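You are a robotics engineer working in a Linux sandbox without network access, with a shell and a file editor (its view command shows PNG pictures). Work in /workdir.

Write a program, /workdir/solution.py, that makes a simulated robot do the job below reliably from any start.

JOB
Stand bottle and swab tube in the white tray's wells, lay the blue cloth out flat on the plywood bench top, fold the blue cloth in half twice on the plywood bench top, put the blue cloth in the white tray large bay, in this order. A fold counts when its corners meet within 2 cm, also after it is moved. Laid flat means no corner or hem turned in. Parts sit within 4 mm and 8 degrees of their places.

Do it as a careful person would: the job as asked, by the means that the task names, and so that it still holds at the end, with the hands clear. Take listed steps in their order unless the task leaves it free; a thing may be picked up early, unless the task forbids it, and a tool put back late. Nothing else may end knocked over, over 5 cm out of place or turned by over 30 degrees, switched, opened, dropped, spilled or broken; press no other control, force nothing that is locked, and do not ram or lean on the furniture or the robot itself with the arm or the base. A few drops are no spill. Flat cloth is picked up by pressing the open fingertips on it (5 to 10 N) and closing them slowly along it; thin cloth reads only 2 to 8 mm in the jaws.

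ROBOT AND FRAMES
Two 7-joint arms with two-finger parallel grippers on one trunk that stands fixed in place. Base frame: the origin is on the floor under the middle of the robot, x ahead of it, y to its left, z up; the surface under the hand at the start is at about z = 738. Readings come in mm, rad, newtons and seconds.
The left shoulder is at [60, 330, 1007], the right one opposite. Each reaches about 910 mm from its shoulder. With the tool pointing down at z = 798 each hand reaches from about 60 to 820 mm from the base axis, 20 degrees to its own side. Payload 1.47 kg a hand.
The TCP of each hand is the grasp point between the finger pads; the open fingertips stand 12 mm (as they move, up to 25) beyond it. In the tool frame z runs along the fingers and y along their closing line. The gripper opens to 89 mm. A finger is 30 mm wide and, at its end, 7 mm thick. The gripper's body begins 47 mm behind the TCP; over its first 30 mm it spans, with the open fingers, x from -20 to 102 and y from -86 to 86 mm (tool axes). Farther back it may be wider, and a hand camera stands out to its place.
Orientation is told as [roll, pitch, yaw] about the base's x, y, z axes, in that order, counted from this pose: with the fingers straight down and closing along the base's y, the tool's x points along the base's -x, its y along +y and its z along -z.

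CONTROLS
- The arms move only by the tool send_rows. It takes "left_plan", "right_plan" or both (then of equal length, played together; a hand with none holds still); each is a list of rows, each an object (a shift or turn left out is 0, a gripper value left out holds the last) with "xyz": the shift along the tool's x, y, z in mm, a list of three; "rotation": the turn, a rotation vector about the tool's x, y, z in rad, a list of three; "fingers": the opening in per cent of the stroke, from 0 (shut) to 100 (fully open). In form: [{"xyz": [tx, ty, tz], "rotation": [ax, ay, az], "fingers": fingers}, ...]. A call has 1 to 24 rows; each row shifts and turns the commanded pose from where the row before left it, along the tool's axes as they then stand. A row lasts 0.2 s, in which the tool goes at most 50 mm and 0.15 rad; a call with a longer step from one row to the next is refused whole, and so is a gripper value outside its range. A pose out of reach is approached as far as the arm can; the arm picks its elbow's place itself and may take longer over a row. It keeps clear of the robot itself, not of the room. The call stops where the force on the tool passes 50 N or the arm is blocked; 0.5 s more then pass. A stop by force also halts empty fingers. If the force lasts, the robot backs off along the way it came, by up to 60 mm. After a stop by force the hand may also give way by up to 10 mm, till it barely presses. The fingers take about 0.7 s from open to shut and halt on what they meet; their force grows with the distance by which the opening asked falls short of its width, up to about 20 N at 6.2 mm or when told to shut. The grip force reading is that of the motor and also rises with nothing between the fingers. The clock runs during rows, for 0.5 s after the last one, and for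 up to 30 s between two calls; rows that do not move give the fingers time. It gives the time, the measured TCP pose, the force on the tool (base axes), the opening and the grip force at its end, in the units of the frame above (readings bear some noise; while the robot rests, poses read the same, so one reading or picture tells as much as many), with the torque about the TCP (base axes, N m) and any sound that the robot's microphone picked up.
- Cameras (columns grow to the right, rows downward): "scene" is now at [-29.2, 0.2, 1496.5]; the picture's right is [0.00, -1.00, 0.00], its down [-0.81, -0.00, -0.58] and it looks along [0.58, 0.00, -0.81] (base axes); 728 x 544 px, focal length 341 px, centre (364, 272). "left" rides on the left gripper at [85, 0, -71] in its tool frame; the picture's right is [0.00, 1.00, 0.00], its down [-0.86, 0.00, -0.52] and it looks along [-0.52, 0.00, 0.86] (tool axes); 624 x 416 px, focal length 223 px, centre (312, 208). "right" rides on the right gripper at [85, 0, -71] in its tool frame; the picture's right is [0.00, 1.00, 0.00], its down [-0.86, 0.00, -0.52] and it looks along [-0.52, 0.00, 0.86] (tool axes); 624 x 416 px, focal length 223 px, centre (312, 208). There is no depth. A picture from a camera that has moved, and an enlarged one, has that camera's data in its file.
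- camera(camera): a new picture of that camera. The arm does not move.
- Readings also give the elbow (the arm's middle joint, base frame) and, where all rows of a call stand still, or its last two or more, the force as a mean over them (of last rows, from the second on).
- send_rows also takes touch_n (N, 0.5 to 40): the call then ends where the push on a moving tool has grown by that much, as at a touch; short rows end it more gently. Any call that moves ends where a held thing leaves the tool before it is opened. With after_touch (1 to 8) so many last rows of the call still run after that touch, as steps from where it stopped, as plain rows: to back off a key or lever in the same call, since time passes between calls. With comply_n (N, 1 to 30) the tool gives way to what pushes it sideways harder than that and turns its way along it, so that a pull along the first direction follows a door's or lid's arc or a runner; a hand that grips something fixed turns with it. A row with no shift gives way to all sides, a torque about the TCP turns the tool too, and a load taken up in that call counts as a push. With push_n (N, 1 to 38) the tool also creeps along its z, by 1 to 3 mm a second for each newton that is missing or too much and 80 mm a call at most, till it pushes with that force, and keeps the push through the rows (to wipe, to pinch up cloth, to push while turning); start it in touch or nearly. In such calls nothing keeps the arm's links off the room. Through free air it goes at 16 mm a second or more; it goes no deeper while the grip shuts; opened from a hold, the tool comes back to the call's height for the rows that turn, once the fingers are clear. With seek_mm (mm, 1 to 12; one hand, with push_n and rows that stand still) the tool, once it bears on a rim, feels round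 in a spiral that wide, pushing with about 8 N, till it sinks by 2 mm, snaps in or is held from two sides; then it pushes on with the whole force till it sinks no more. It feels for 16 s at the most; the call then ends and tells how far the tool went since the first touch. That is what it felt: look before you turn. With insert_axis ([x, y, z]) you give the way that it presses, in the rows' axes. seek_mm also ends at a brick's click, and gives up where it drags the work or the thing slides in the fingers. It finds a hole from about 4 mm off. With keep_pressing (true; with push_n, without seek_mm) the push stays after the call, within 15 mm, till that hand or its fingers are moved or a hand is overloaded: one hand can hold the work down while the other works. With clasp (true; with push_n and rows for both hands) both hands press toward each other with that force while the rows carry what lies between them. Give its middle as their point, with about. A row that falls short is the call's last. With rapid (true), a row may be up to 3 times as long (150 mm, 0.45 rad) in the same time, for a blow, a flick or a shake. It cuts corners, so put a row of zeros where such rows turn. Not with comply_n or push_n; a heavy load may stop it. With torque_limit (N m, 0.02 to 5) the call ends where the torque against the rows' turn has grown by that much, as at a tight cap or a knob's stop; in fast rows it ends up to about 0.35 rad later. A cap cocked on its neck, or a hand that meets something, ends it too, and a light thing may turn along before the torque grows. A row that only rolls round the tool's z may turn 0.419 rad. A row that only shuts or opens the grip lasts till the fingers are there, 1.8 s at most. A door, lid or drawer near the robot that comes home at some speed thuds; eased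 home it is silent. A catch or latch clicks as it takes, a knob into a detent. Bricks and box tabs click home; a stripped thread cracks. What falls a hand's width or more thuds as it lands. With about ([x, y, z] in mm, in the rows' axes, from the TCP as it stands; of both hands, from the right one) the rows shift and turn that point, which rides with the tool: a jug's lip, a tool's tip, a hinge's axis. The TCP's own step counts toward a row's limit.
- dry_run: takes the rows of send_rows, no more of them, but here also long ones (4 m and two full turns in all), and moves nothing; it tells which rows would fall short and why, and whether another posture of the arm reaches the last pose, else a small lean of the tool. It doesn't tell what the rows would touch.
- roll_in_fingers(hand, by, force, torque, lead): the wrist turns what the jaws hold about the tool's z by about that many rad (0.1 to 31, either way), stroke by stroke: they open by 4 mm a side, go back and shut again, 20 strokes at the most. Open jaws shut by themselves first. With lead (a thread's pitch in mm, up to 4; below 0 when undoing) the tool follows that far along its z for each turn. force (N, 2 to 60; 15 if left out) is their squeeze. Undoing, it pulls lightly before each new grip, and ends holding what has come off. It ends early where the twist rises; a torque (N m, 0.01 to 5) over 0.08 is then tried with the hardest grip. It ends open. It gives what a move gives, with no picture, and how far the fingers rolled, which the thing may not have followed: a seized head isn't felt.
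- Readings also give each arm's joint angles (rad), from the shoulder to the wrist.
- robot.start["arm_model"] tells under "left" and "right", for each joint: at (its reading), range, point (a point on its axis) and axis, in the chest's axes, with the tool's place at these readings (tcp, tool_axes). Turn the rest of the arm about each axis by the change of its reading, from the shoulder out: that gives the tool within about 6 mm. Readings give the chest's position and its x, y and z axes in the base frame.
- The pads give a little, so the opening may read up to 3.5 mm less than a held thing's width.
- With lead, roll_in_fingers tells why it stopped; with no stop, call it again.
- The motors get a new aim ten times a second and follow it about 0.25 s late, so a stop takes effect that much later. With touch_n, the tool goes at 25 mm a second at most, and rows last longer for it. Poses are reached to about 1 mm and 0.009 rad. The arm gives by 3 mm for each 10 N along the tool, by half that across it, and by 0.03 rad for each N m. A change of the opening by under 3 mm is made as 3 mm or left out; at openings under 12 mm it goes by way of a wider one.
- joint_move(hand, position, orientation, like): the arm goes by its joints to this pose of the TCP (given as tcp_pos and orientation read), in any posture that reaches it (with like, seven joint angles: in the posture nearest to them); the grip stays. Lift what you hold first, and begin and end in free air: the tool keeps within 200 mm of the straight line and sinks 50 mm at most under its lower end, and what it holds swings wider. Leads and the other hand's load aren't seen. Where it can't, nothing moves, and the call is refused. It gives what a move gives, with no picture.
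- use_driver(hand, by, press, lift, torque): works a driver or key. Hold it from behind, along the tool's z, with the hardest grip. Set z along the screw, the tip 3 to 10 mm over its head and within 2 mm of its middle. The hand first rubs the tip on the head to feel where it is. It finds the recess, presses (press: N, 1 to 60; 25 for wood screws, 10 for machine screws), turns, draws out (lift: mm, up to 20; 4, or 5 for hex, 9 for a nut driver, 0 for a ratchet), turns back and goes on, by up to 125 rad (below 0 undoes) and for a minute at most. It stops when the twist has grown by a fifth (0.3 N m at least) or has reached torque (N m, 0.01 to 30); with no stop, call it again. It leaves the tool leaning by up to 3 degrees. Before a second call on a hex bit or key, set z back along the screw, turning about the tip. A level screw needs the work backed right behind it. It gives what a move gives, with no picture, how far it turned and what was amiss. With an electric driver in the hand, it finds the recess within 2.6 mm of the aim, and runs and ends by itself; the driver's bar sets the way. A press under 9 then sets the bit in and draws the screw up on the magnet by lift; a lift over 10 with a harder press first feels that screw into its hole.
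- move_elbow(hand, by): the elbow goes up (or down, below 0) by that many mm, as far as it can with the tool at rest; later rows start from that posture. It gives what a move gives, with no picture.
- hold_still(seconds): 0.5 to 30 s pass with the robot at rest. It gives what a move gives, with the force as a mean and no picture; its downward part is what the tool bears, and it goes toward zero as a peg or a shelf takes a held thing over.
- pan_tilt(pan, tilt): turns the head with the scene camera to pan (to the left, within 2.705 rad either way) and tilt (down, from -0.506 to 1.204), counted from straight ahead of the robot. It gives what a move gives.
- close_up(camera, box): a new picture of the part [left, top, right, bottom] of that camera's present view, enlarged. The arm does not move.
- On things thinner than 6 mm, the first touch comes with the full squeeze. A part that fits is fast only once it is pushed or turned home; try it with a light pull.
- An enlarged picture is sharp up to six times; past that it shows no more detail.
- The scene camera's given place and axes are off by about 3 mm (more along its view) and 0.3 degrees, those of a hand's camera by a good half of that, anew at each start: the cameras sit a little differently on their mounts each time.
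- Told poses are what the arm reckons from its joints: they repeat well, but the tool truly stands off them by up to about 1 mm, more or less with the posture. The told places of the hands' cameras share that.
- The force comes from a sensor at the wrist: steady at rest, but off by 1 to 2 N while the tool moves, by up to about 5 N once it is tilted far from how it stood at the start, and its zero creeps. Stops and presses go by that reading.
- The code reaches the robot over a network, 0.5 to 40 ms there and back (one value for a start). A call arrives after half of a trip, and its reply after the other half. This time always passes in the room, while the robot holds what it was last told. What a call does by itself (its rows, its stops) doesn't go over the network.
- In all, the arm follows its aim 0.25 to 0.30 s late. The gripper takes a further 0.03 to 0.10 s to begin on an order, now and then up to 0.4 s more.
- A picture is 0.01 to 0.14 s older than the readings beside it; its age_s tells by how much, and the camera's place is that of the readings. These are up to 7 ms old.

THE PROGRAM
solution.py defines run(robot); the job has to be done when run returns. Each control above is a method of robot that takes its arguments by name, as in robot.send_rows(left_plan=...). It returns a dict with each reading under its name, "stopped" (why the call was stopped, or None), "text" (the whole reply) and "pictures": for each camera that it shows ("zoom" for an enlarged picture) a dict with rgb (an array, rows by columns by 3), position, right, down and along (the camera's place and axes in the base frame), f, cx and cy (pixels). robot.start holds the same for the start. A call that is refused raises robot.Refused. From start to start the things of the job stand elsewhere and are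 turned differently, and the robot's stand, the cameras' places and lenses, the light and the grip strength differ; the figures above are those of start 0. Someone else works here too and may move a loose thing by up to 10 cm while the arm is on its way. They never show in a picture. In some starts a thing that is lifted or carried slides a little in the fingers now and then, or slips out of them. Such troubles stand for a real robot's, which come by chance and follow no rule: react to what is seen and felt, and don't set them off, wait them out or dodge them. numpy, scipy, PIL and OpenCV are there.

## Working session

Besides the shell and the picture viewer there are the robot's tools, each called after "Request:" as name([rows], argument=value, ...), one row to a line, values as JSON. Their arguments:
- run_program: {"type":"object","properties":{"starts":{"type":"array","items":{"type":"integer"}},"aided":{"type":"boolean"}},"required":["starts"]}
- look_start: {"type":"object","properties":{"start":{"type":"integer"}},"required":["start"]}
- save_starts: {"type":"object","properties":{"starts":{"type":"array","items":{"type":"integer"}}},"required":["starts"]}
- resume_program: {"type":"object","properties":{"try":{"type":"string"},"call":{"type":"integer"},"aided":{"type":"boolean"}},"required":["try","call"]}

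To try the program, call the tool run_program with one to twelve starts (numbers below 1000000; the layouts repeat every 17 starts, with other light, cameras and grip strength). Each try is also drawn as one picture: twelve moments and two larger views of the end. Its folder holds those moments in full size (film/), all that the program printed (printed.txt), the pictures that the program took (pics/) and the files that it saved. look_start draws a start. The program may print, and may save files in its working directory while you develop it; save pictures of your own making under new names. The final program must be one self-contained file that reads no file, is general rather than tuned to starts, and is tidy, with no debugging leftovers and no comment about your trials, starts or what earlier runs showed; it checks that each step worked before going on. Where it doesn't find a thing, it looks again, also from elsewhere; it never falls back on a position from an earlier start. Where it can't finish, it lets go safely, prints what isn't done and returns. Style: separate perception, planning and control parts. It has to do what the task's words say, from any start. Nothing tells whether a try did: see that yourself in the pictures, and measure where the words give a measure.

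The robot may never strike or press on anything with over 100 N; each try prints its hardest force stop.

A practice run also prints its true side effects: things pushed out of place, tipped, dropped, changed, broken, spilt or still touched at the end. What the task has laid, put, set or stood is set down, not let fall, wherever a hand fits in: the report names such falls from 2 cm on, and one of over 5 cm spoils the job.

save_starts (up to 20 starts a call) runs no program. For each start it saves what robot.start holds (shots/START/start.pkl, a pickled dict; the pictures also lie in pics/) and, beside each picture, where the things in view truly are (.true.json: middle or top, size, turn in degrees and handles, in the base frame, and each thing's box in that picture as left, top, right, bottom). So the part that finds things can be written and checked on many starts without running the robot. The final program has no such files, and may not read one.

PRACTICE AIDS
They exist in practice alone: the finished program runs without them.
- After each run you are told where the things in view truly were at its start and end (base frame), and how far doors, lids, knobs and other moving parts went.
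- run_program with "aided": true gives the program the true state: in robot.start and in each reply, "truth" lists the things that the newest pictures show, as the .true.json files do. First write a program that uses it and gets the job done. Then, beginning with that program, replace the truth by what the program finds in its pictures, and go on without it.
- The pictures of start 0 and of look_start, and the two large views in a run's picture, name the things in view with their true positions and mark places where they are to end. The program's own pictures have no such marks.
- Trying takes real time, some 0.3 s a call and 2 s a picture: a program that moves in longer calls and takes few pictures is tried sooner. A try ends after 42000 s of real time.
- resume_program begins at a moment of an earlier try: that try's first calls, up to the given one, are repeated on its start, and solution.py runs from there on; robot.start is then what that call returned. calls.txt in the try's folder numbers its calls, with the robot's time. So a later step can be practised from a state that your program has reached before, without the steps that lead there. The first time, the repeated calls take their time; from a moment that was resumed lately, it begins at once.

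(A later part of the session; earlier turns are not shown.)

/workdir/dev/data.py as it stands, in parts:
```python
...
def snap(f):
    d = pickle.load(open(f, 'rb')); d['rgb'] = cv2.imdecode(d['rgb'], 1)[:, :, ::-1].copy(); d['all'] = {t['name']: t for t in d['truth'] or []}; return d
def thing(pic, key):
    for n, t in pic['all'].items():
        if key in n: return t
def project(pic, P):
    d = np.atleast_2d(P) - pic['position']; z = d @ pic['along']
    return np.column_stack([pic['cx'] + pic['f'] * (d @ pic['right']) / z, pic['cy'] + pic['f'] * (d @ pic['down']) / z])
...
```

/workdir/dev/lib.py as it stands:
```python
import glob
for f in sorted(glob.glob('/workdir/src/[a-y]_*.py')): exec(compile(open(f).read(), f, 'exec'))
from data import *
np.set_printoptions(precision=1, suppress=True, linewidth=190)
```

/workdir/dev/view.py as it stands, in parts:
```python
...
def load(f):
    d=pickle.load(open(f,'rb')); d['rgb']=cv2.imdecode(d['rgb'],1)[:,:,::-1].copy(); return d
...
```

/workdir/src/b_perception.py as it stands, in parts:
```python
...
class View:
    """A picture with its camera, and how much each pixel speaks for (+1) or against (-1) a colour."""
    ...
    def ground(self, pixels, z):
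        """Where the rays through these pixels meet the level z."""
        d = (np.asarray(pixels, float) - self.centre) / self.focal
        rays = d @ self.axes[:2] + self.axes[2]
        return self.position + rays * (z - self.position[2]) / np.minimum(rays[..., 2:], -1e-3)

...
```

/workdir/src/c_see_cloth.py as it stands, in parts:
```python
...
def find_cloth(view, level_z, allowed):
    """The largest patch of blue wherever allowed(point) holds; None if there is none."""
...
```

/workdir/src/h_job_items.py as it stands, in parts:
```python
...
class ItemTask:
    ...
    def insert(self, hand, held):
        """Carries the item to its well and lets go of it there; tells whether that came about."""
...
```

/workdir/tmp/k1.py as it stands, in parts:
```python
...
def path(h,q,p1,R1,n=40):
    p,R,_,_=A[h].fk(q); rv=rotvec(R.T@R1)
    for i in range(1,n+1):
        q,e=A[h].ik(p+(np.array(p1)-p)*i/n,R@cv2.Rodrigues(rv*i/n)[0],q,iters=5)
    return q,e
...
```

Request:
run_program(starts=[0,1,2,3,4,5,6,7,8], aided=true)

```text
start 0: the program ran to its end; ended at 437 s after 227 calls; force stops 0; side effects: none; picture: runs/020_start0/film.png
truly, at the start (base frame, mm): orange cleaner bottle middle [381.0, -198.0, 757.0], turned -98.0 degrees; green swab tube middle [392.0, -288.0, 751.0], turned -100.0 degrees; blue cloth middle [565.0, -233.0, 760.0], its own corners [[686.0, -295.0, 739.0], [641.0, -213.0, 739.0], [492.0, -171.0, 742.0], [517.0, -290.0, 759.0]], 27% lying open; plywood bench top top [669.0, 214.0, 738.0], turned -89.0 degrees; white tray large bay top [434.0, 308.0, 742.0], turned -89.0 degrees; white cleaning tray middle [471.0, 309.0, 753.0], turned -89.0 degrees
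truly, at the end (base frame, mm): orange cleaner bottle middle [584.0, 364.0, 803.0], turned -74.0 degrees; green swab tube middle [592.0, 258.0, 783.0], turned -6.0 degrees; blue cloth middle [465.0, 127.0, 749.0], its own corners [[276.0, 192.0, 754.0], [355.0, 119.0, 739.0], [653.0, 138.0, 739.0], [591.0, 190.0, 739.0]], 31% lying open; plywood bench top top [669.0, 214.0, 738.0], turned -89.0 degrees; white tray large bay top [439.0, 300.0, 742.0], turned -86.0 degrees; white cleaning tray middle [476.0, 303.0, 753.0], turned -86.0 degrees
48 23: 0.27 c 0.44 b 0.59 b 0.62 a 0.96 D 0.98 a 0.32 a [ 381.4  569] missed [0.0, 2.6]
0.32 a [ 404.9  601] missed [0.0, 1.6]
0.31 a [ 429.5  627] missed [0.0, 0.0]
[ 436.8  637] end 0.31

start 1: the program ran to its end; ended at 518 s after 253 calls; force stops 0; side effects: none; picture: runs/020_start1/film.png
truly, at the start (base frame, mm): orange cleaner bottle middle [436.0, -287.0, 761.0], turned -100.0 degrees; green swab tube middle [441.0, -367.0, 756.0], turned -106.0 degrees; blue cloth middle [597.0, -334.0, 764.0], its own corners [[709.0, -410.0, 744.0], [674.0, -322.0, 744.0], [532.0, -265.0, 745.0], [542.0, -390.0, 755.0]], 26% lying open; plywood bench top top [752.0, 98.0, 743.0], turned -96.0 degrees; white tray large bay top [532.0, 220.0, 747.0], turned -96.0 degrees; white cleaning tray middle [568.0, 216.0, 757.0], turned -96.0 degrees
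truly, at the end (base frame, mm): orange cleaner bottle middle [678.0, 254.0, 805.0], turned -41.0 degrees; green swab tube middle [664.0, 152.0, 786.0], turned -87.0 degrees; blue cloth middle [485.0, -244.0, 744.0], its own corners [[402.0, -465.0, 744.0], [702.0, -329.0, 744.0], [567.0, -23.0, 744.0], [324.0, -171.0, 703.0]], 97% lying open; plywood bench top top [752.0, 98.0, 743.0], turned -96.0 degrees; white tray large bay top [528.0, 221.0, 747.0], turned -97.0 degrees; white cleaning tray middle [564.0, 217.0, 757.0], turned -97.0 degrees
40 19: [  45.3   39] The bottle slipped.
0.26 b 0.44 b 0.46 c 0.79 c 0.97 D 0.98 a 0.98 D 0.96 a 0.97 D [ 517.8  756] end 0.97

start 2: the program ran to its end; ended at 462 s after 234 calls; force stops 0; side effects: none; picture: runs/020_start2/film.png
truly, at the start (base frame, mm): orange cleaner bottle middle [427.0, -161.0, 760.0], turned -85.0 degrees; green swab tube middle [424.0, -218.0, 754.0], turned -91.0 degrees; blue cloth middle [579.0, -156.0, 762.0], its own corners [[704.0, -212.0, 742.0], [654.0, -131.0, 742.0], [504.0, -99.0, 742.0], [529.0, -219.0, 753.0]], 28% lying open; plywood bench top top [659.0, 296.0, 742.0], turned -86.0 degrees; white tray large bay top [421.0, 378.0, 745.0], turned -86.0 degrees; white cleaning tray middle [457.0, 381.0, 756.0], turned -86.0 degrees
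truly, at the end (base frame, mm): orange cleaner bottle middle [561.0, 440.0, 804.0], turned -55.0 degrees; green swab tube middle [569.0, 336.0, 785.0], turned -70.0 degrees; blue cloth middle [470.0, 30.0, 745.0], its own corners [[323.0, -145.0, 742.0], [631.0, -115.0, 742.0], [627.0, 203.0, 743.0], [297.0, 182.0, 744.0]], 90% lying open; plywood bench top top [659.0, 296.0, 742.0], turned -86.0 degrees; white tray large bay top [421.0, 378.0, 745.0], turned -86.0 degrees; white cleaning tray middle [457.0, 381.0, 756.0], turned -86.0 degrees
48 30: [  28.5   21] uncover
0.29 c 0.35 a 0.41 a 0.56 a [ 286.3  429] missed [2.3, 0.0]
0.57 b 0.9 D 0.98 c 0.9 D 0.98 b [ 461.9  754] end 0.9

start 3: the program ran to its end; ended at 437 s after 228 calls; force stops 0; side effects: none; picture: runs/020_start3/film.png
truly, at the start (base frame, mm): orange cleaner bottle middle [358.0, -181.0, 756.0], turned -83.0 degrees; green swab tube middle [299.0, -245.0, 751.0], turned -83.0 degrees; blue cloth middle [484.0, -222.0, 760.0], its own corners [[600.0, -291.0, 738.0], [561.0, -205.0, 738.0], [417.0, -152.0, 738.0], [430.0, -278.0, 743.0]], 26% lying open; plywood bench top top [625.0, 218.0, 738.0], turned -93.0 degrees; white tray large bay top [399.0, 332.0, 742.0], turned -93.0 degrees; white cleaning tray middle [436.0, 329.0, 752.0], turned -93.0 degrees
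truly, at the end (base frame, mm): orange cleaner bottle middle [551.0, 376.0, 802.0], turned -97.0 degrees; green swab tube middle [543.0, 269.0, 782.0], turned -79.0 degrees; blue cloth middle [504.0, -3.0, 739.0], its own corners [[337.0, -162.0, 740.0], [647.0, -164.0, 749.0], [679.0, 154.0, 738.0], [355.0, 170.0, 738.0]], 96% lying open; plywood bench top top [625.0, 218.0, 738.0], turned -93.0 degrees; white tray large bay top [399.0, 332.0, 742.0], turned -93.0 degrees; white cleaning tray middle [436.0, 329.0, 752.0], turned -93.0 degrees; test monitor middle [596.0, -682.0, 834.0], turned -93.0 degrees
48 23: [  28.6   21] uncover
0.27 c 0.36 a 0.7 a 0.97 D 0.97 a 0.97 D 0.98 a 0.99 D 0.98 c [ 436.5  718] end 0.96

start 4: the program ran to its end; ended at 479 s after 228 calls; force stops 0; side effects: none; picture: runs/020_start4/film.png
truly, at the start (base frame, mm): orange cleaner bottle middle [358.0, -93.0, 751.0], turned -111.0 degrees; green swab tube middle [397.0, -184.0, 745.0], turned -67.0 degrees; blue cloth middle [552.0, -158.0, 754.0], its own corners [[660.0, -241.0, 733.0], [630.0, -152.0, 733.0], [492.0, -84.0, 736.0], [496.0, -205.0, 754.0]], 27% lying open; plywood bench top top [735.0, 262.0, 733.0], turned -99.0 degrees; white tray large bay top [522.0, 398.0, 736.0], turned -99.0 degrees
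truly, at the end (base frame, mm): orange cleaner bottle middle [676.0, 426.0, 796.0], turned -71.0 degrees; green swab tube middle [659.0, 323.0, 777.0], turned -84.0 degrees; blue cloth middle [539.0, -29.0, 739.0], its own corners [[550.0, -168.0, 736.0], [626.0, 102.0, 733.0], [441.0, 134.0, 744.0], [385.0, -156.0, 735.0]], 66% lying open; plywood bench top top [735.0, 262.0, 733.0], turned -99.0 degrees; white tray large bay top [522.0, 398.0, 736.0], turned -99.0 degrees; white cleaning tray middle [558.0, 392.0, 747.0], turned -99.0 degrees; test monitor middle [617.0, -630.0, 829.0], turned -99.0 degrees
40 19: 0.27 c [ 151.0  125] missed [0.0]
0.29 c 0.39 c 0.35 b 0.32 c 0.32 c 0.35 c 0.21 a 0.4 b [ 478.3  917] end 0.66

start 5: the program ran to its end; ended at 449 s after 225 calls; force stops 0; side effects: none; picture: runs/020_start5/film.png
truly, at the start (base frame, mm): orange cleaner bottle middle [419.0, -183.0, 762.0], turned -96.0 degrees; green swab tube middle [418.0, -252.0, 756.0], turned -100.0 degrees; blue cloth middle [567.0, -228.0, 765.0], its own corners [[683.0, -296.0, 745.0], [643.0, -211.0, 745.0], [497.0, -161.0, 748.0], [517.0, -281.0, 765.0]], 26% lying open; plywood bench top top [694.0, 213.0, 744.0], turned -92.0 degrees; white tray large bay top [467.0, 321.0, 748.0], turned -92.0 degrees; white cleaning tray middle [503.0, 319.0, 758.0], turned -92.0 degrees; test monitor middle [691.0, -687.0, 840.0], turned -92.0 degrees
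truly, at the end (base frame, mm): orange cleaner bottle middle [613.0, 393.0, 806.0], turned -77.0 degrees; green swab tube middle [609.0, 291.0, 787.0], turned -65.0 degrees; blue cloth middle [502.0, 73.0, 745.0], its own corners [[330.0, -87.0, 745.0], [645.0, -79.0, 756.0], [673.0, 232.0, 745.0], [344.0, 244.0, 750.0]], 98% lying open; plywood bench top top [694.0, 213.0, 744.0], turned -92.0 degrees; white tray large bay top [469.0, 348.0, 748.0], turned -92.0 degrees; white cleaning tray middle [504.0, 347.0, 758.0], turned -92.0 degrees
48 30: 0.27 c 0.39 c 0.38 a 0.34 c 0.58 b 0.68 b 0.77 D 0.9 b 0.88 D [ 448.7  757] end 0.98

start 6: the program ran to its end; ended at 429 s after 232 calls; force stops 0; side effects: none; picture: runs/020_start6/film.png
truly, at the start (base frame, mm): orange cleaner bottle middle [508.0, -157.0, 752.0], turned -86.0 degrees; green swab tube middle [486.0, -221.0, 746.0], turned -71.0 degrees; blue cloth middle [656.0, -151.0, 754.0], its own corners [[784.0, -202.0, 734.0], [731.0, -123.0, 734.0], [580.0, -96.0, 734.0], [609.0, -219.0, 737.0]], 28% lying open; plywood bench top top [723.0, 304.0, 734.0], turned -84.0 degrees; white tray large bay top [482.0, 379.0, 737.0], turned -84.0 degrees; white cleaning tray middle [519.0, 383.0, 748.0], turned -84.0 degrees
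truly, at the end (base frame, mm): orange cleaner bottle middle [671.0, 383.0, 798.0], turned -68.0 degrees; green swab tube middle [661.0, 277.0, 778.0], turned 14.0 degrees; blue cloth middle [543.0, 103.0, 736.0], its own corners [[699.0, 214.0, 734.0], [369.0, 241.0, 734.0], [394.0, -63.0, 734.0], [717.0, -37.0, 734.0]], 83% lying open; plywood bench top top [723.0, 304.0, 734.0], turned -84.0 degrees; white tray large bay top [517.0, 345.0, 737.0], turned -96.0 degrees; white cleaning tray middle [554.0, 342.0, 748.0], turned -96.0 degrees
48 23: [  30.2   22] uncover
0.24 b 0.37 b 0.62 b 0.9 D 0.97 b [ 322.5  443] missed [0.0, 0.0]
0.93 c [ 349.1  472] missed [0.0, 0.0]
0.89 b [ 372.1  500] missed [0.0, 0.0]
0.87 b [ 397.9  528] missed [0.0, 0.0]
0.85 b [ 419.7  555] missed [0.0, 0.0]
[ 428.5  565] end 0.83

start 7: the program ran to its end; ended at 422 s after 226 calls; force stops 0; side effects: none; picture: runs/020_start7/film.png
truly, at the start (base frame, mm): orange cleaner bottle middle [447.0, -130.0, 765.0], turned -78.0 degrees; green swab tube middle [469.0, -234.0, 759.0], turned -100.0 degrees; blue cloth middle [622.0, -159.0, 768.0], its own corners [[745.0, -218.0, 747.0], [698.0, -137.0, 747.0], [548.0, -99.0, 749.0], [576.0, -217.0, 767.0]], 27% lying open; plywood bench top top [716.0, 290.0, 746.0], turned -87.0 degrees; white tray large bay top [479.0, 379.0, 750.0], turned -87.0 degrees; white cleaning tray middle [517.0, 381.0, 761.0], turned -87.0 degrees
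truly, at the end (base frame, mm): orange cleaner bottle middle [629.0, 441.0, 812.0], turned -75.0 degrees; green swab tube middle [634.0, 330.0, 792.0], turned -75.0 degrees; blue cloth middle [457.0, 3.0, 745.0], its own corners [[624.0, -159.0, 747.0], [610.0, 174.0, 751.0], [306.0, 160.0, 716.0], [323.0, -163.0, 717.0]], 90% lying open; plywood bench top top [716.0, 290.0, 746.0], turned -87.0 degrees; white tray large bay top [479.0, 379.0, 750.0], turned -87.0 degrees; white cleaning tray middle [517.0, 381.0, 761.0], turned -87.0 degrees
40 19: [  66.3   48] The bottle slipped.
0.27 c [ 162.8  138] missed [0.0]
0.29 b 0.3 c 0.34 c 0.53 b 0.96 D 0.97 c 0.94 D 0.97 c [ 416.9  585] missed [0.0, 2.0]
[ 422.2  594] end 0.9

start 8: the program ran to its end; ended at 460 s after 228 calls; force stops 0; side effects: none; picture: runs/020_start8/film.png
truly, at the start (base frame, mm): orange cleaner bottle middle [425.0, -215.0, 756.0], turned -84.0 degrees; green swab tube middle [396.0, -309.0, 751.0], turned -80.0 degrees; blue cloth middle [583.0, -224.0, 759.0], its own corners [[711.0, -269.0, 738.0], [655.0, -192.0, 738.0], [505.0, -176.0, 738.0], [541.0, -291.0, 747.0]], 27% lying open; plywood bench top top [624.0, 234.0, 738.0], turned -81.0 degrees; white tray large bay top [379.0, 295.0, 742.0], turned -81.0 degrees; white cleaning tray middle [415.0, 301.0, 752.0], turned -81.0 degrees
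truly, at the end (base frame, mm): orange cleaner bottle middle [518.0, 371.0, 802.0], turned -35.0 degrees; green swab tube middle [532.0, 265.0, 783.0], turned -17.0 degrees; blue cloth middle [509.0, -12.0, 741.0], its own corners [[695.0, -150.0, 738.0], [640.0, 176.0, 738.0], [350.0, 130.0, 739.0], [392.0, -192.0, 738.0]], 90% lying open; plywood bench top top [624.0, 234.0, 738.0], turned -81.0 degrees; white tray large bay top [377.0, 295.0, 742.0], turned -81.0 degrees; white cleaning tray middle [414.0, 301.0, 752.0], turned -81.0 degrees
48 30: 0.27 c 0.32 a 0.43 a 0.73 c 0.61 a 0.78 D 0.92 a 0.88 D 0.97 b [ 459.6  781] end 0.9
```

```bash
cd /workdir && python dev/seq.py 020 310 0:3-9 1:4-10 2:4-10 3:3-9 5:4-10
```

```text
(no output)
```

View /workdir/tmp/a.png

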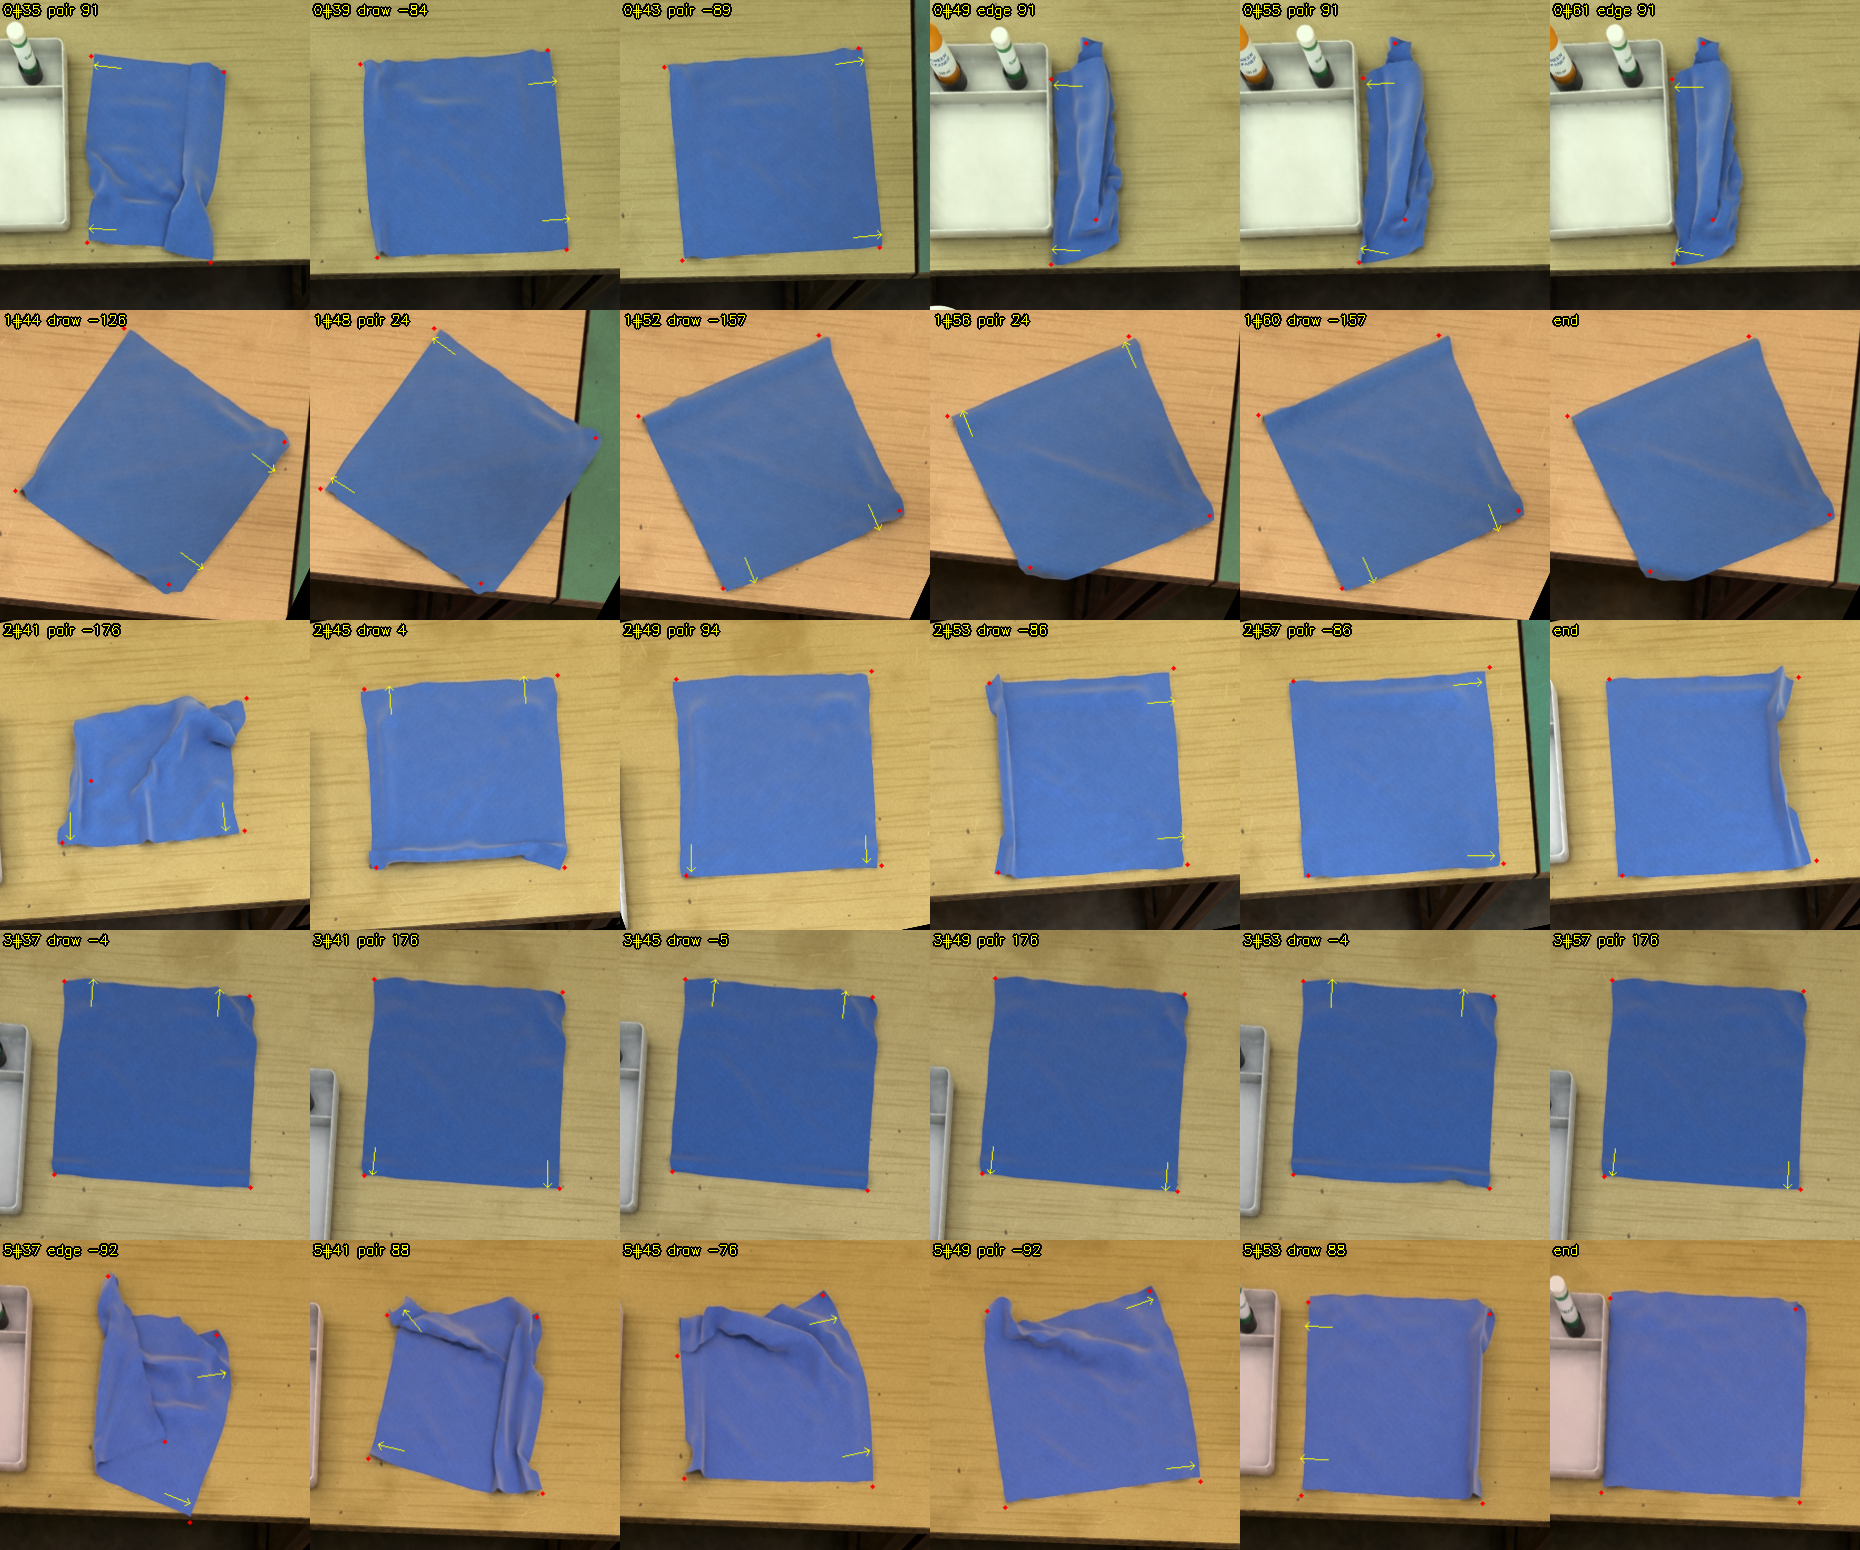

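```bash
cd /workdir && ls runs/020_start1/snap04[3-4]* runs/020_start1/snap05[12]* runs/020_start3/snap04[45]* ; python dev/view.py 3 624 runs/020_start1/snap04[3-4]* runs/020_start1/snap05[12]* runs/020_start3/snap04[45]*; grep -h ">> pinched\|>> #" runs/020_start[0135]/log.txt | cut -c6-
```

```text
runs/020_start1/snap043_scene.pkl
runs/020_start1/snap044_scene.pkl
runs/020_start1/snap051_scene.pkl
runs/020_start1/snap052_scene.pkl
runs/020_start3/snap044_scene.pkl
runs/020_start3/snap045_scene.pkl
 #24 A 0.26 0.27 single 0.10 r 3:19 dir -89
 pinched [2.6]
 #27 A 0.46 0.44 pair 0.41 lr 1:117 0:34 dir 91
 pinched [3.8, 6.1]
 #31 A 0.60 0.59 edge 0.58 rl 3:30 0:46 dir -89
 pinched [2.6, 12.8]
 #35 A 0.61 0.62 pair 0.88 lr 2:32 1:34 dir 91
 pinched [2.6, 1.9]
 #39 A 0.97 0.96 draw 1.00 lr 0:54 3:48 dir -84
 #43 A 0.99 0.98 pair 0.68 lr 0:27 3:21 dir -89
 pinched [2.9, 2.9]
 #49 A 0.31 0.32 edge 0.12 lr 3:31 0:38 dir 91
 pinched [0.0, 2.6]
 #55 A 0.30 0.32 pair 0.12 lr 3:30 0:33 dir 91
 pinched [0.0, 1.6]
 #61 A 0.30 0.31 edge 0.29 rl 0:35 3:32 dir 91
 pinched [0.0, 0.0]
 #28 A 0.25 0.26 single 0.10 r 0:44 dir -66
 pinched [2.0]
 #32 A 0.44 0.44 pair 0.10 lr 2:77 0:20 dir -96
 pinched [3.6, 2.3]
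 #36 A 0.45 0.46 edge 0.58 lr 1:32 0:33 dir -6
 pinched [3.2, 3.2]
 #40 A 0.79 0.79 pair 0.80 rl 1:30 2:28 dir 54
 pinched [2.3, 2.3]
 #44 A 0.97 0.97 draw 1.00 lr 3:55 0:49 dir -126
 #48 A 0.99 0.98 pair 0.88 rl 1:34 2:37 dir 24
 pinched [2.3, 2.3]
 #52 A 0.98 0.98 draw 1.00 lr 3:54 0:44 dir -157
 #56 A 0.98 0.96 pair 0.96 rl 1:32 2:36 dir 24
 pinched [2.3, 2.3]
 #60 A 0.97 0.97 draw 1.00 lr 3:54 0:44 dir -157
 #26 A 0.26 0.27 single 0.11 l 2:45 dir 56
 pinched [2.7]
 #29 A 0.35 0.36 edge 0.51 lr 2:44 1:23 dir -4
 pinched [4.1, 3.7]
 #33 A 0.72 0.7 pair 0.86 lr 3:29 0:33 dir 176
 pinched [2.4, 2.4]
 #37 A 0.97 0.97 draw 1.00 rl 1:49 2:52 dir -4
 #41 A 0.98 0.97 pair 0.96 lr 3:28 0:32 dir 176
 pinched [2.0, 2.7]
 #45 A 0.97 0.97 draw 1.00 rl 1:46 2:53 dir -5
 #49 A 0.99 0.98 pair 0.89 lr 3:28 0:31 dir 176
 pinched [2.0, 2.4]
 #53 A 0.97 0.99 draw 1.00 rl 1:49 2:53 dir -4
 #57 A 0.99 0.98 pair 0.95 lr 3:28 0:31 dir 176
 pinched [2.4, 2.4]
 #24 A 0.25 0.27 single 0.09 r 3:12 dir -92
 pinched [1.5]
 #27 A 0.38 0.39 single 0.15 l 2:25 dir -2
 pinched [1.5]
 #30 A 0.35 0.38 single 0.10 r 2:43 dir 58
 pinched [3.5]
 #33 A 0.31 0.34 edge 0.25 rl 1:70 2:79 dir 88
 pinched [2.4, 4.0]
 #37 A 0.57 0.58 edge 0.58 lr 0:45 1:51 dir -92
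 pinched [2.4, 3.3]
 #41 A 0.68 0.68 pair 0.36 lr 2:42 3:45 dir 88
 pinched [5.5, 2.4]
 #45 A 0.78 0.77 draw 1.00 lr 0:62 1:28 dir -76
 #49 A 0.90 0.9 pair 0.97 lr 0:41 1:12 dir -92
 pinched [2.0, 2.4]
 #53 A 0.88 0.88 draw 1.00 lr 2:45 3:67 dir 88
```

View /workdir/tmp/a.png

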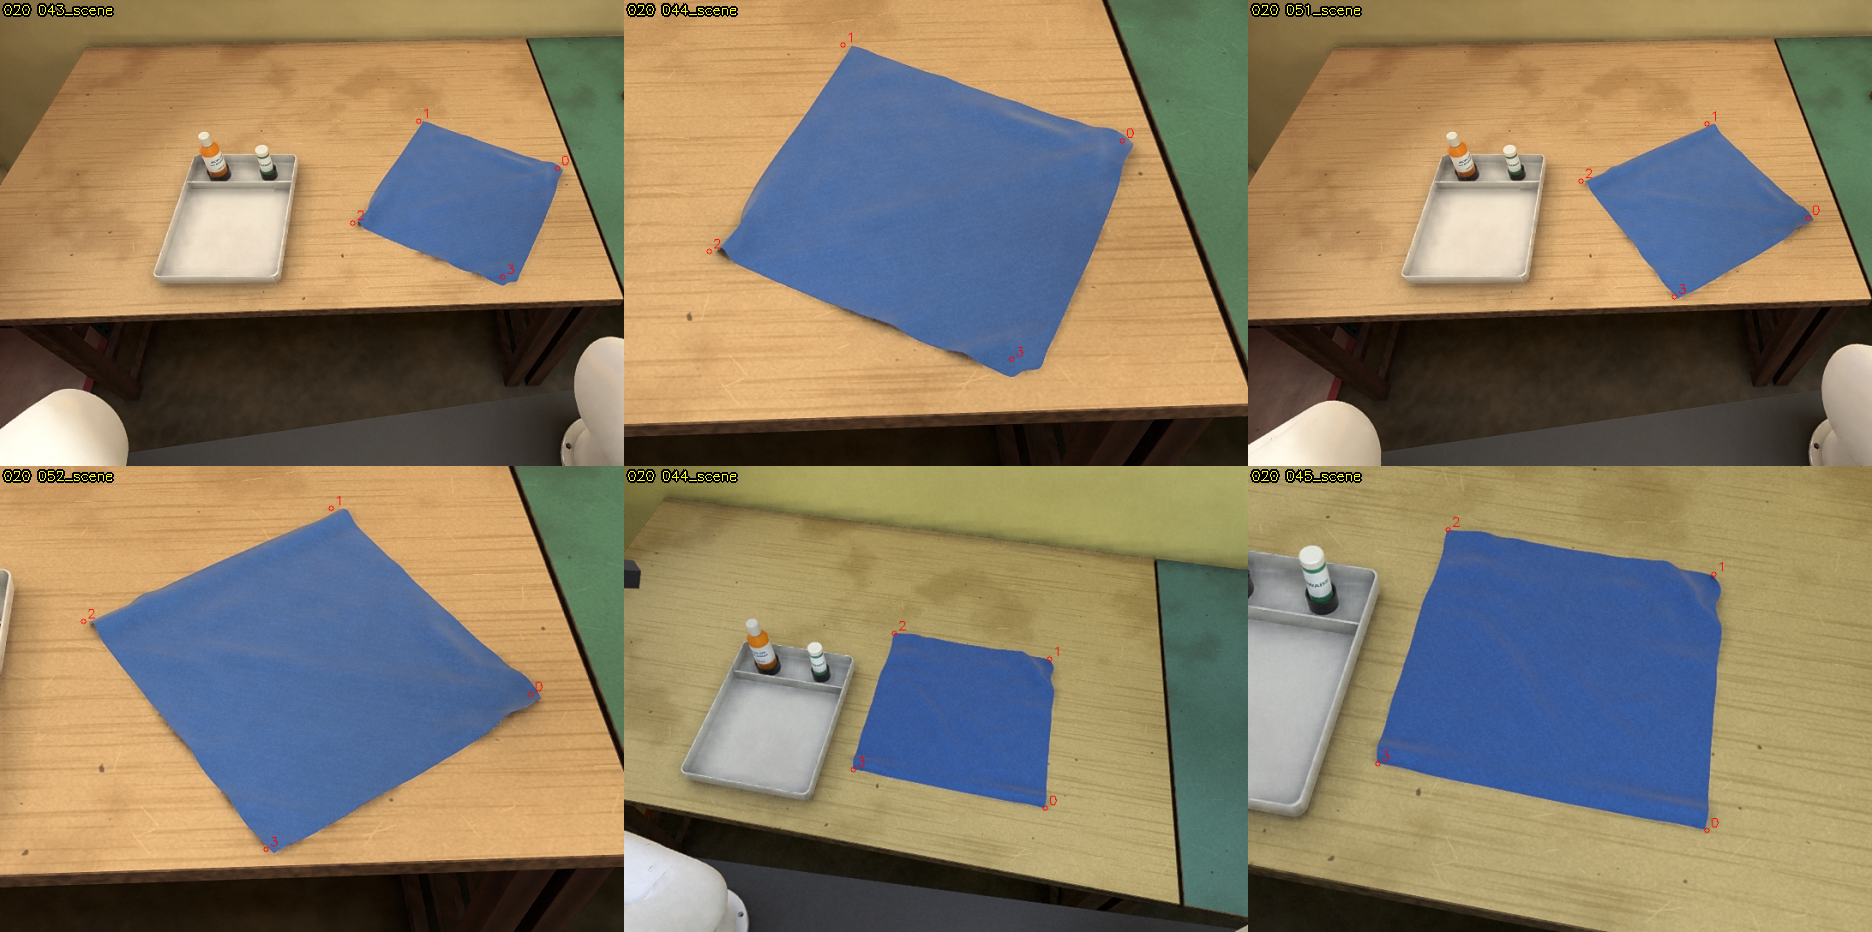

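```bash
cd /workdir && python dev/seq.py 020 210 4 7:0-6 8:0-7 5:0-5 6:3-7; grep -h ">> pinched\|>> #" runs/020_start4/log.txt | cut -c6- | tr '\n' ';'; echo; awk '/#43/,/#49/' runs/020_start0/log.txt | cut -c1-170 | sed -n 14,50p
```

```text
 #24 A 0.26 0.27 single 0.10 l 3:16 dir -69; pinched [0.0]; #27 A 0.30 0.29 edge 0.31 lr 3:30 1:81 dir -99; pinched [3.7, 3.0]; #31 A 0.38 0.39 pair 0.59 rl 0:23 2:21 dir -9; pinched [3.3, 3.7]; #35 A 0.37 0.35 single 0.08 r 0:32 dir -69; pinched [3.7]; #38 A 0.31 0.32 edge 0.26 lr 2:7 1:15 dir -99; pinched [3.3, 4.4]; #42 A 0.32 0.32 pair 0.38 rl 2:14 0:55 dir -69; pinched [3.3, 4.1]; #46 A 0.35 0.35 single 0.08 l 2:20 dir -69; pinched [1.5]; #49 A 0.21 0.21 single 0.11 l 0:35 dir -69; pinched [1.9]; #52 A 0.41 0.4 edge 0.64 lr 1:28 0:47 dir -9; pinched [4.1, 3.0];
       left [334.5, -319.3, 766.6] F [0.2, -0.2, 1.0] o 48.0 0.2 q [1.0, 1.1, 0.5, 1.1, -0.9, 1.1, 1.8]
       right [633.2, -285.5, 763.8] F [0.4, -0.3, 2.4] o 48.3 0.2 q [2.5, -0.9, -2.2, 1.7, -0.9, 1.0, 0.5]
171 send_rows t=331.5 wall 4.2 {'left_plan': 3, 'right_plan': 3, 'push_n': 7} 
       left [337.9, -320.2, 768.3] F [0.4, 1.1, 8.0] o 10.9 1.2 q [1.0, 1.1, 0.5, 1.1, -0.9, 1.1, 1.8]
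       right [634.6, -282.9, 766.0] F [0.6, 2.0, 7.9] o 12.8 2.3 q [2.5, -0.9, -2.2, 1.7, -0.9, 1.0, 0.5]
172 send_rows t=337.5 wall 21.6 {'left_plan': 3, 'right_plan': 3} 
       left [336.5, -320.0, 767.2] F [-0.2, 0.9, 6.4] o 2.9 5.0 q [1.0, 1.1, 0.5, 1.1, -0.9, 1.1, 1.8]
       right [633.9, -285.5, 765.7] F [-0.1, -0.1, 4.8] o 2.9 3.8 q [2.5, -0.9, -2.2, 1.7, -0.9, 1.0, 0.5]
   >> pinched [2.9, 2.9]
173 send_rows t=341.8 wall 17.6 {'left_plan': 18, 'right_plan': 18} 
       left [321.4, 5.7, 1081.5] F [0.2, -0.2, 0.4] o 2.6 3.8 q [-0.0, -0.3, 0.8, 1.9, 0.2, 1.4, 0.7]
       right [606.0, 9.8, 1077.6] F [-0.3, -0.2, 0.2] o 2.6 3.0 q [3.0, -0.6, -2.0, 1.2, -0.7, 1.4, 0.9]
174 send_rows t=343.2 wall 4.0 {'left_plan': 11, 'right_plan': 11, 'touch_n': 2.2} stopped in row 4 (left hand): the force on the tool changed by as much as was asked; th
       left [314.6, 5.3, 1081.9] F [1.0, -0.1, 0.5] o 2.6 4.2 q [-0.0, -0.3, 0.8, 1.9, 0.2, 1.5, 0.7]
       right [612.6, 9.2, 1079.0] F [-0.9, -0.3, -0.2] o 2.6 4.4 q [3.0, -0.7, -2.0, 1.2, -0.7, 1.4, 0.9]
175 send_rows t=344.9 wall 4.9 {'left_plan': 8, 'right_plan': 8} 
       left [312.3, 140.7, 1073.0] F [0.9, -0.1, 0.3] o 2.6 3.7 q [0.0, -0.6, 0.5, 2.2, 0.3, 1.5, 0.4]
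       right [606.8, 122.3, 1070.2] F [-1.0, -0.1, -0.1] o 2.6 2.9 q [3.1, -1.0, -1.6, 1.2, -1.3, 1.3, 1.2]
       ! right hand out of reach, approached as far as the arm can: row 5 (row 5: joint 1 at its end (1 is at the shoulder); short by 17.0 mm and 0.035 rad)
176 send_rows t=345.8 wall 2.6 {'left_plan': 18, 'right_plan': 18} 
       left [313.9, 129.7, 1058.6] F [0.6, -0.1, 0.1] o 2.6 3.7 q [0.0, -0.6, 0.5, 2.3, 0.3, 1.5, 0.4]
       right [606.6, 121.0, 1068.9] F [-0.6, -0.3, 0.0] o 2.6 3.3 q [3.1, -1.0, -1.6, 1.2, -1.2, 1.3, 1.2]
       ! right hand out of reach, approached as far as the arm can: row 1 (row 1: joint 1 at its end (1 is at the shoulder); short by 12.0 mm and 0.052 rad)
177 send_rows t=350.8 wall 4.5 {'left_plan': 22, 'right_plan': 22} 
       left [319.7, -168.1, 871.6] F [0.2, 0.0, 0.4] o 59.5 0.1 q [0.4, 0.6, 0.8, 1.8, -0.5, 1.0, 1.4]
       right [618.1, -162.2, 870.2] F [-0.2, -0.2, 0.0] o 59.5 0.0 q [2.5, -1.1, -1.7, 1.6, -1.1, 1.4, 0.9]
178 send_rows t=353.0 wall 1.2 {'left_plan': 4, 'right_plan': 4} 
       left [319.8, -168.6, 1007.1] F [0.3, -0.2, 0.3] o 59.5 0.1 q [0.4, 0.4, 0.9, 1.5, -0.3, 1.3, 1.3]
       right [617.9, -161.9, 1007.5] F [-0.1, 0.1, 0.0] o 59.5 0.0 q [2.6, -1.0, -1.6, 1.4, -1.0, 1.7, 0.8]
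179 send_rows t=356.7 wall 2.0 {'left_plan': 15, 'right_plan': 15} 
       left [333.2, 480.0, 1005.8] F [0.3, -0.3, 0.4] o 59.5 0.1 q [-0.2, -0.6, -0.3, 2.4, -0.2, 1.3, -1.1]
       right [330.1, -480.4, 1007.5] F [0.0, 0.0, 0.2] o 59.5 0.0 q [1.2, -1.5, -0.8, 2.3, -1.0, 2.1, -0.2]
180 close_up scene snap 46 wall 0.7
181 camera scene snap 47 wall 0.5
182 close_up scene snap 48 wall 0.5
183 close_up scene snap 49 wall 0.5
   >> P {'opening': 48, 'force': 7, 'release': np.str_('a')}
```

View /workdir/tmp/a.png

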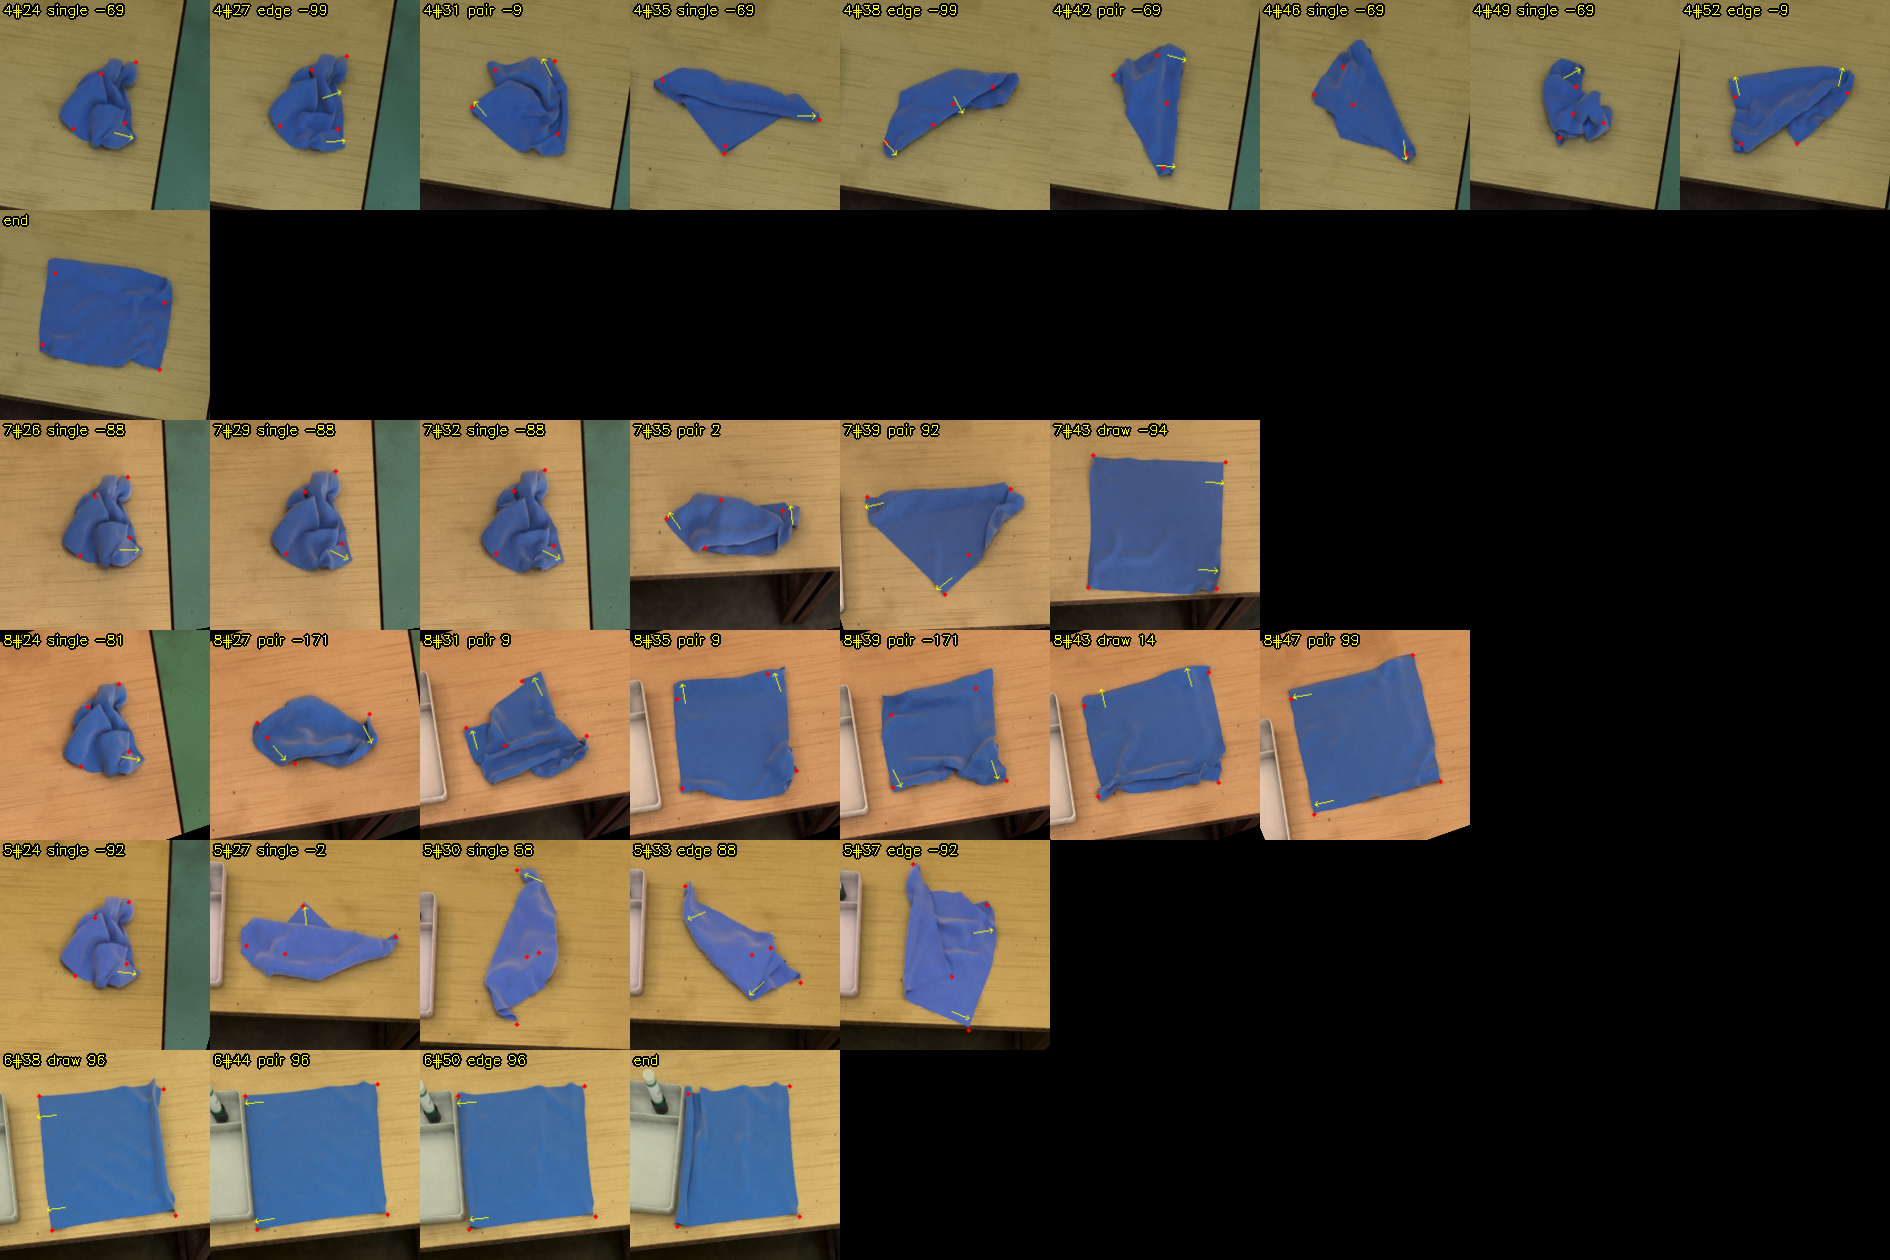

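```bash
cd /workdir && cat dev/data.py; cat > dev/mkset.py <<'E'
import sys,os; sys.path.insert(0,'dev')
from lib import *
out=[]
for D in sorted(glob.glob('runs/*')):
    if int(D[5:8])<17: continue
    acts=sorted(glob.glob(D+'/act*.pkl'))
    if not acts: continue
    ks=[]
    for a in acts:
        k=int(a[-7:-4])
        while not os.path.exists(D+'/snap%03d_scene.pkl'%k): k-=1
        ks.append((D+'/snap%03d_scene.pkl'%k,pickle.load(open(a,'rb'))))
    ks.append((sorted(glob.glob(D+'/snap*_scene.pkl'))[-1],None)); prev=None; last=None
    for f,act in ks:
        d=snap(f); t=thing(d,'cloth') if d['truth'] else None
        if not t: continue
        v=View(d); z=d['table']+2; c=find_cloth(v,z,lambda p:True)
        if c is None: continue
        own=np.array(t['own_corners'])
        if last is not None and np.abs(own-last).max()<8: prev=act; continue
        last=own
        out.append(dict(f=f,outline=c.outline,own=own,seen=v.ground(v.project(own),z),open=t['lies_open'],act=act,prev=prev,top=t['top_z']-z)); prev=act
pickle.dump(out,open('tmp/set.pkl','wb')); print(len(out))
E
time python dev/mkset.py
```

```text
import pickle, json, glob, numpy as np, cv2
def shot(s, cam='scene'):
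    d = pickle.load(open(f'shots/{s}/start.pkl', 'rb')); pic = dict(d['pictures'][cam])
    pic['truth'] = json.load(open(f'shots/{s}/pics/000_{cam}.true.json'))['things']
    pic['all'] = {t['name']: t for c in ('left', 'right', 'scene') for t in json.load(open(f'shots/{s}/pics/000_{c}.true.json'))['things']}
    pic['state'] = d
    for k in ('position', 'right', 'down', 'along'): pic[k] = np.array(pic[k], float)
    return pic
def snap(f):
    d = pickle.load(open(f, 'rb')); d['rgb'] = cv2.imdecode(d['rgb'], 1)[:, :, ::-1].copy(); d['all'] = {t['name']: t for t in d['truth'] or []}; return d
def thing(pic, key):
    for n, t in pic['all'].items():
        if key in n: return t
def project(pic, P):
    d = np.atleast_2d(P) - pic['position']; z = d @ pic['along']
    return np.column_stack([pic['cx'] + pic['f'] * (d @ pic['right']) / z, pic['cy'] + pic['f'] * (d @ pic['down']) / z])
def grid(ims, cols, w, out='tmp/a.png', labs=None):
    h = int(w * max(i.shape[0] / i.shape[1] for i in ims)); res = []
    for n, i in enumerate(ims):
        if i.ndim == 2: i = np.dstack([i] * 3)
        s = w / i.shape[1]; j = cv2.resize(np.ascontiguousarray(i), (w, min(h, int(i.shape[0] * s))), interpolation=cv2.INTER_AREA if s < 1 else cv2.INTER_CUBIC)
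        k = np.zeros((h, w, 3), np.uint8); k[:j.shape[0]] = j
        lab = str(labs[n] if labs else n); cv2.putText(k, lab, (3, 14), 0, 0.45, (0, 0, 0), 3); cv2.putText(k, lab, (3, 14), 0, 0.45, (255, 255, 0), 1); res.append(k)
    while len(res) % cols: res.append(res[0] * 0)
    cv2.imwrite(out, np.vstack([np.hstack(res[i:i + cols]) for i in range(0, len(res), cols)])[:, :, ::-1])
306
real	0m21.609s
user	0m20.108s
sys	0m2.200s
```

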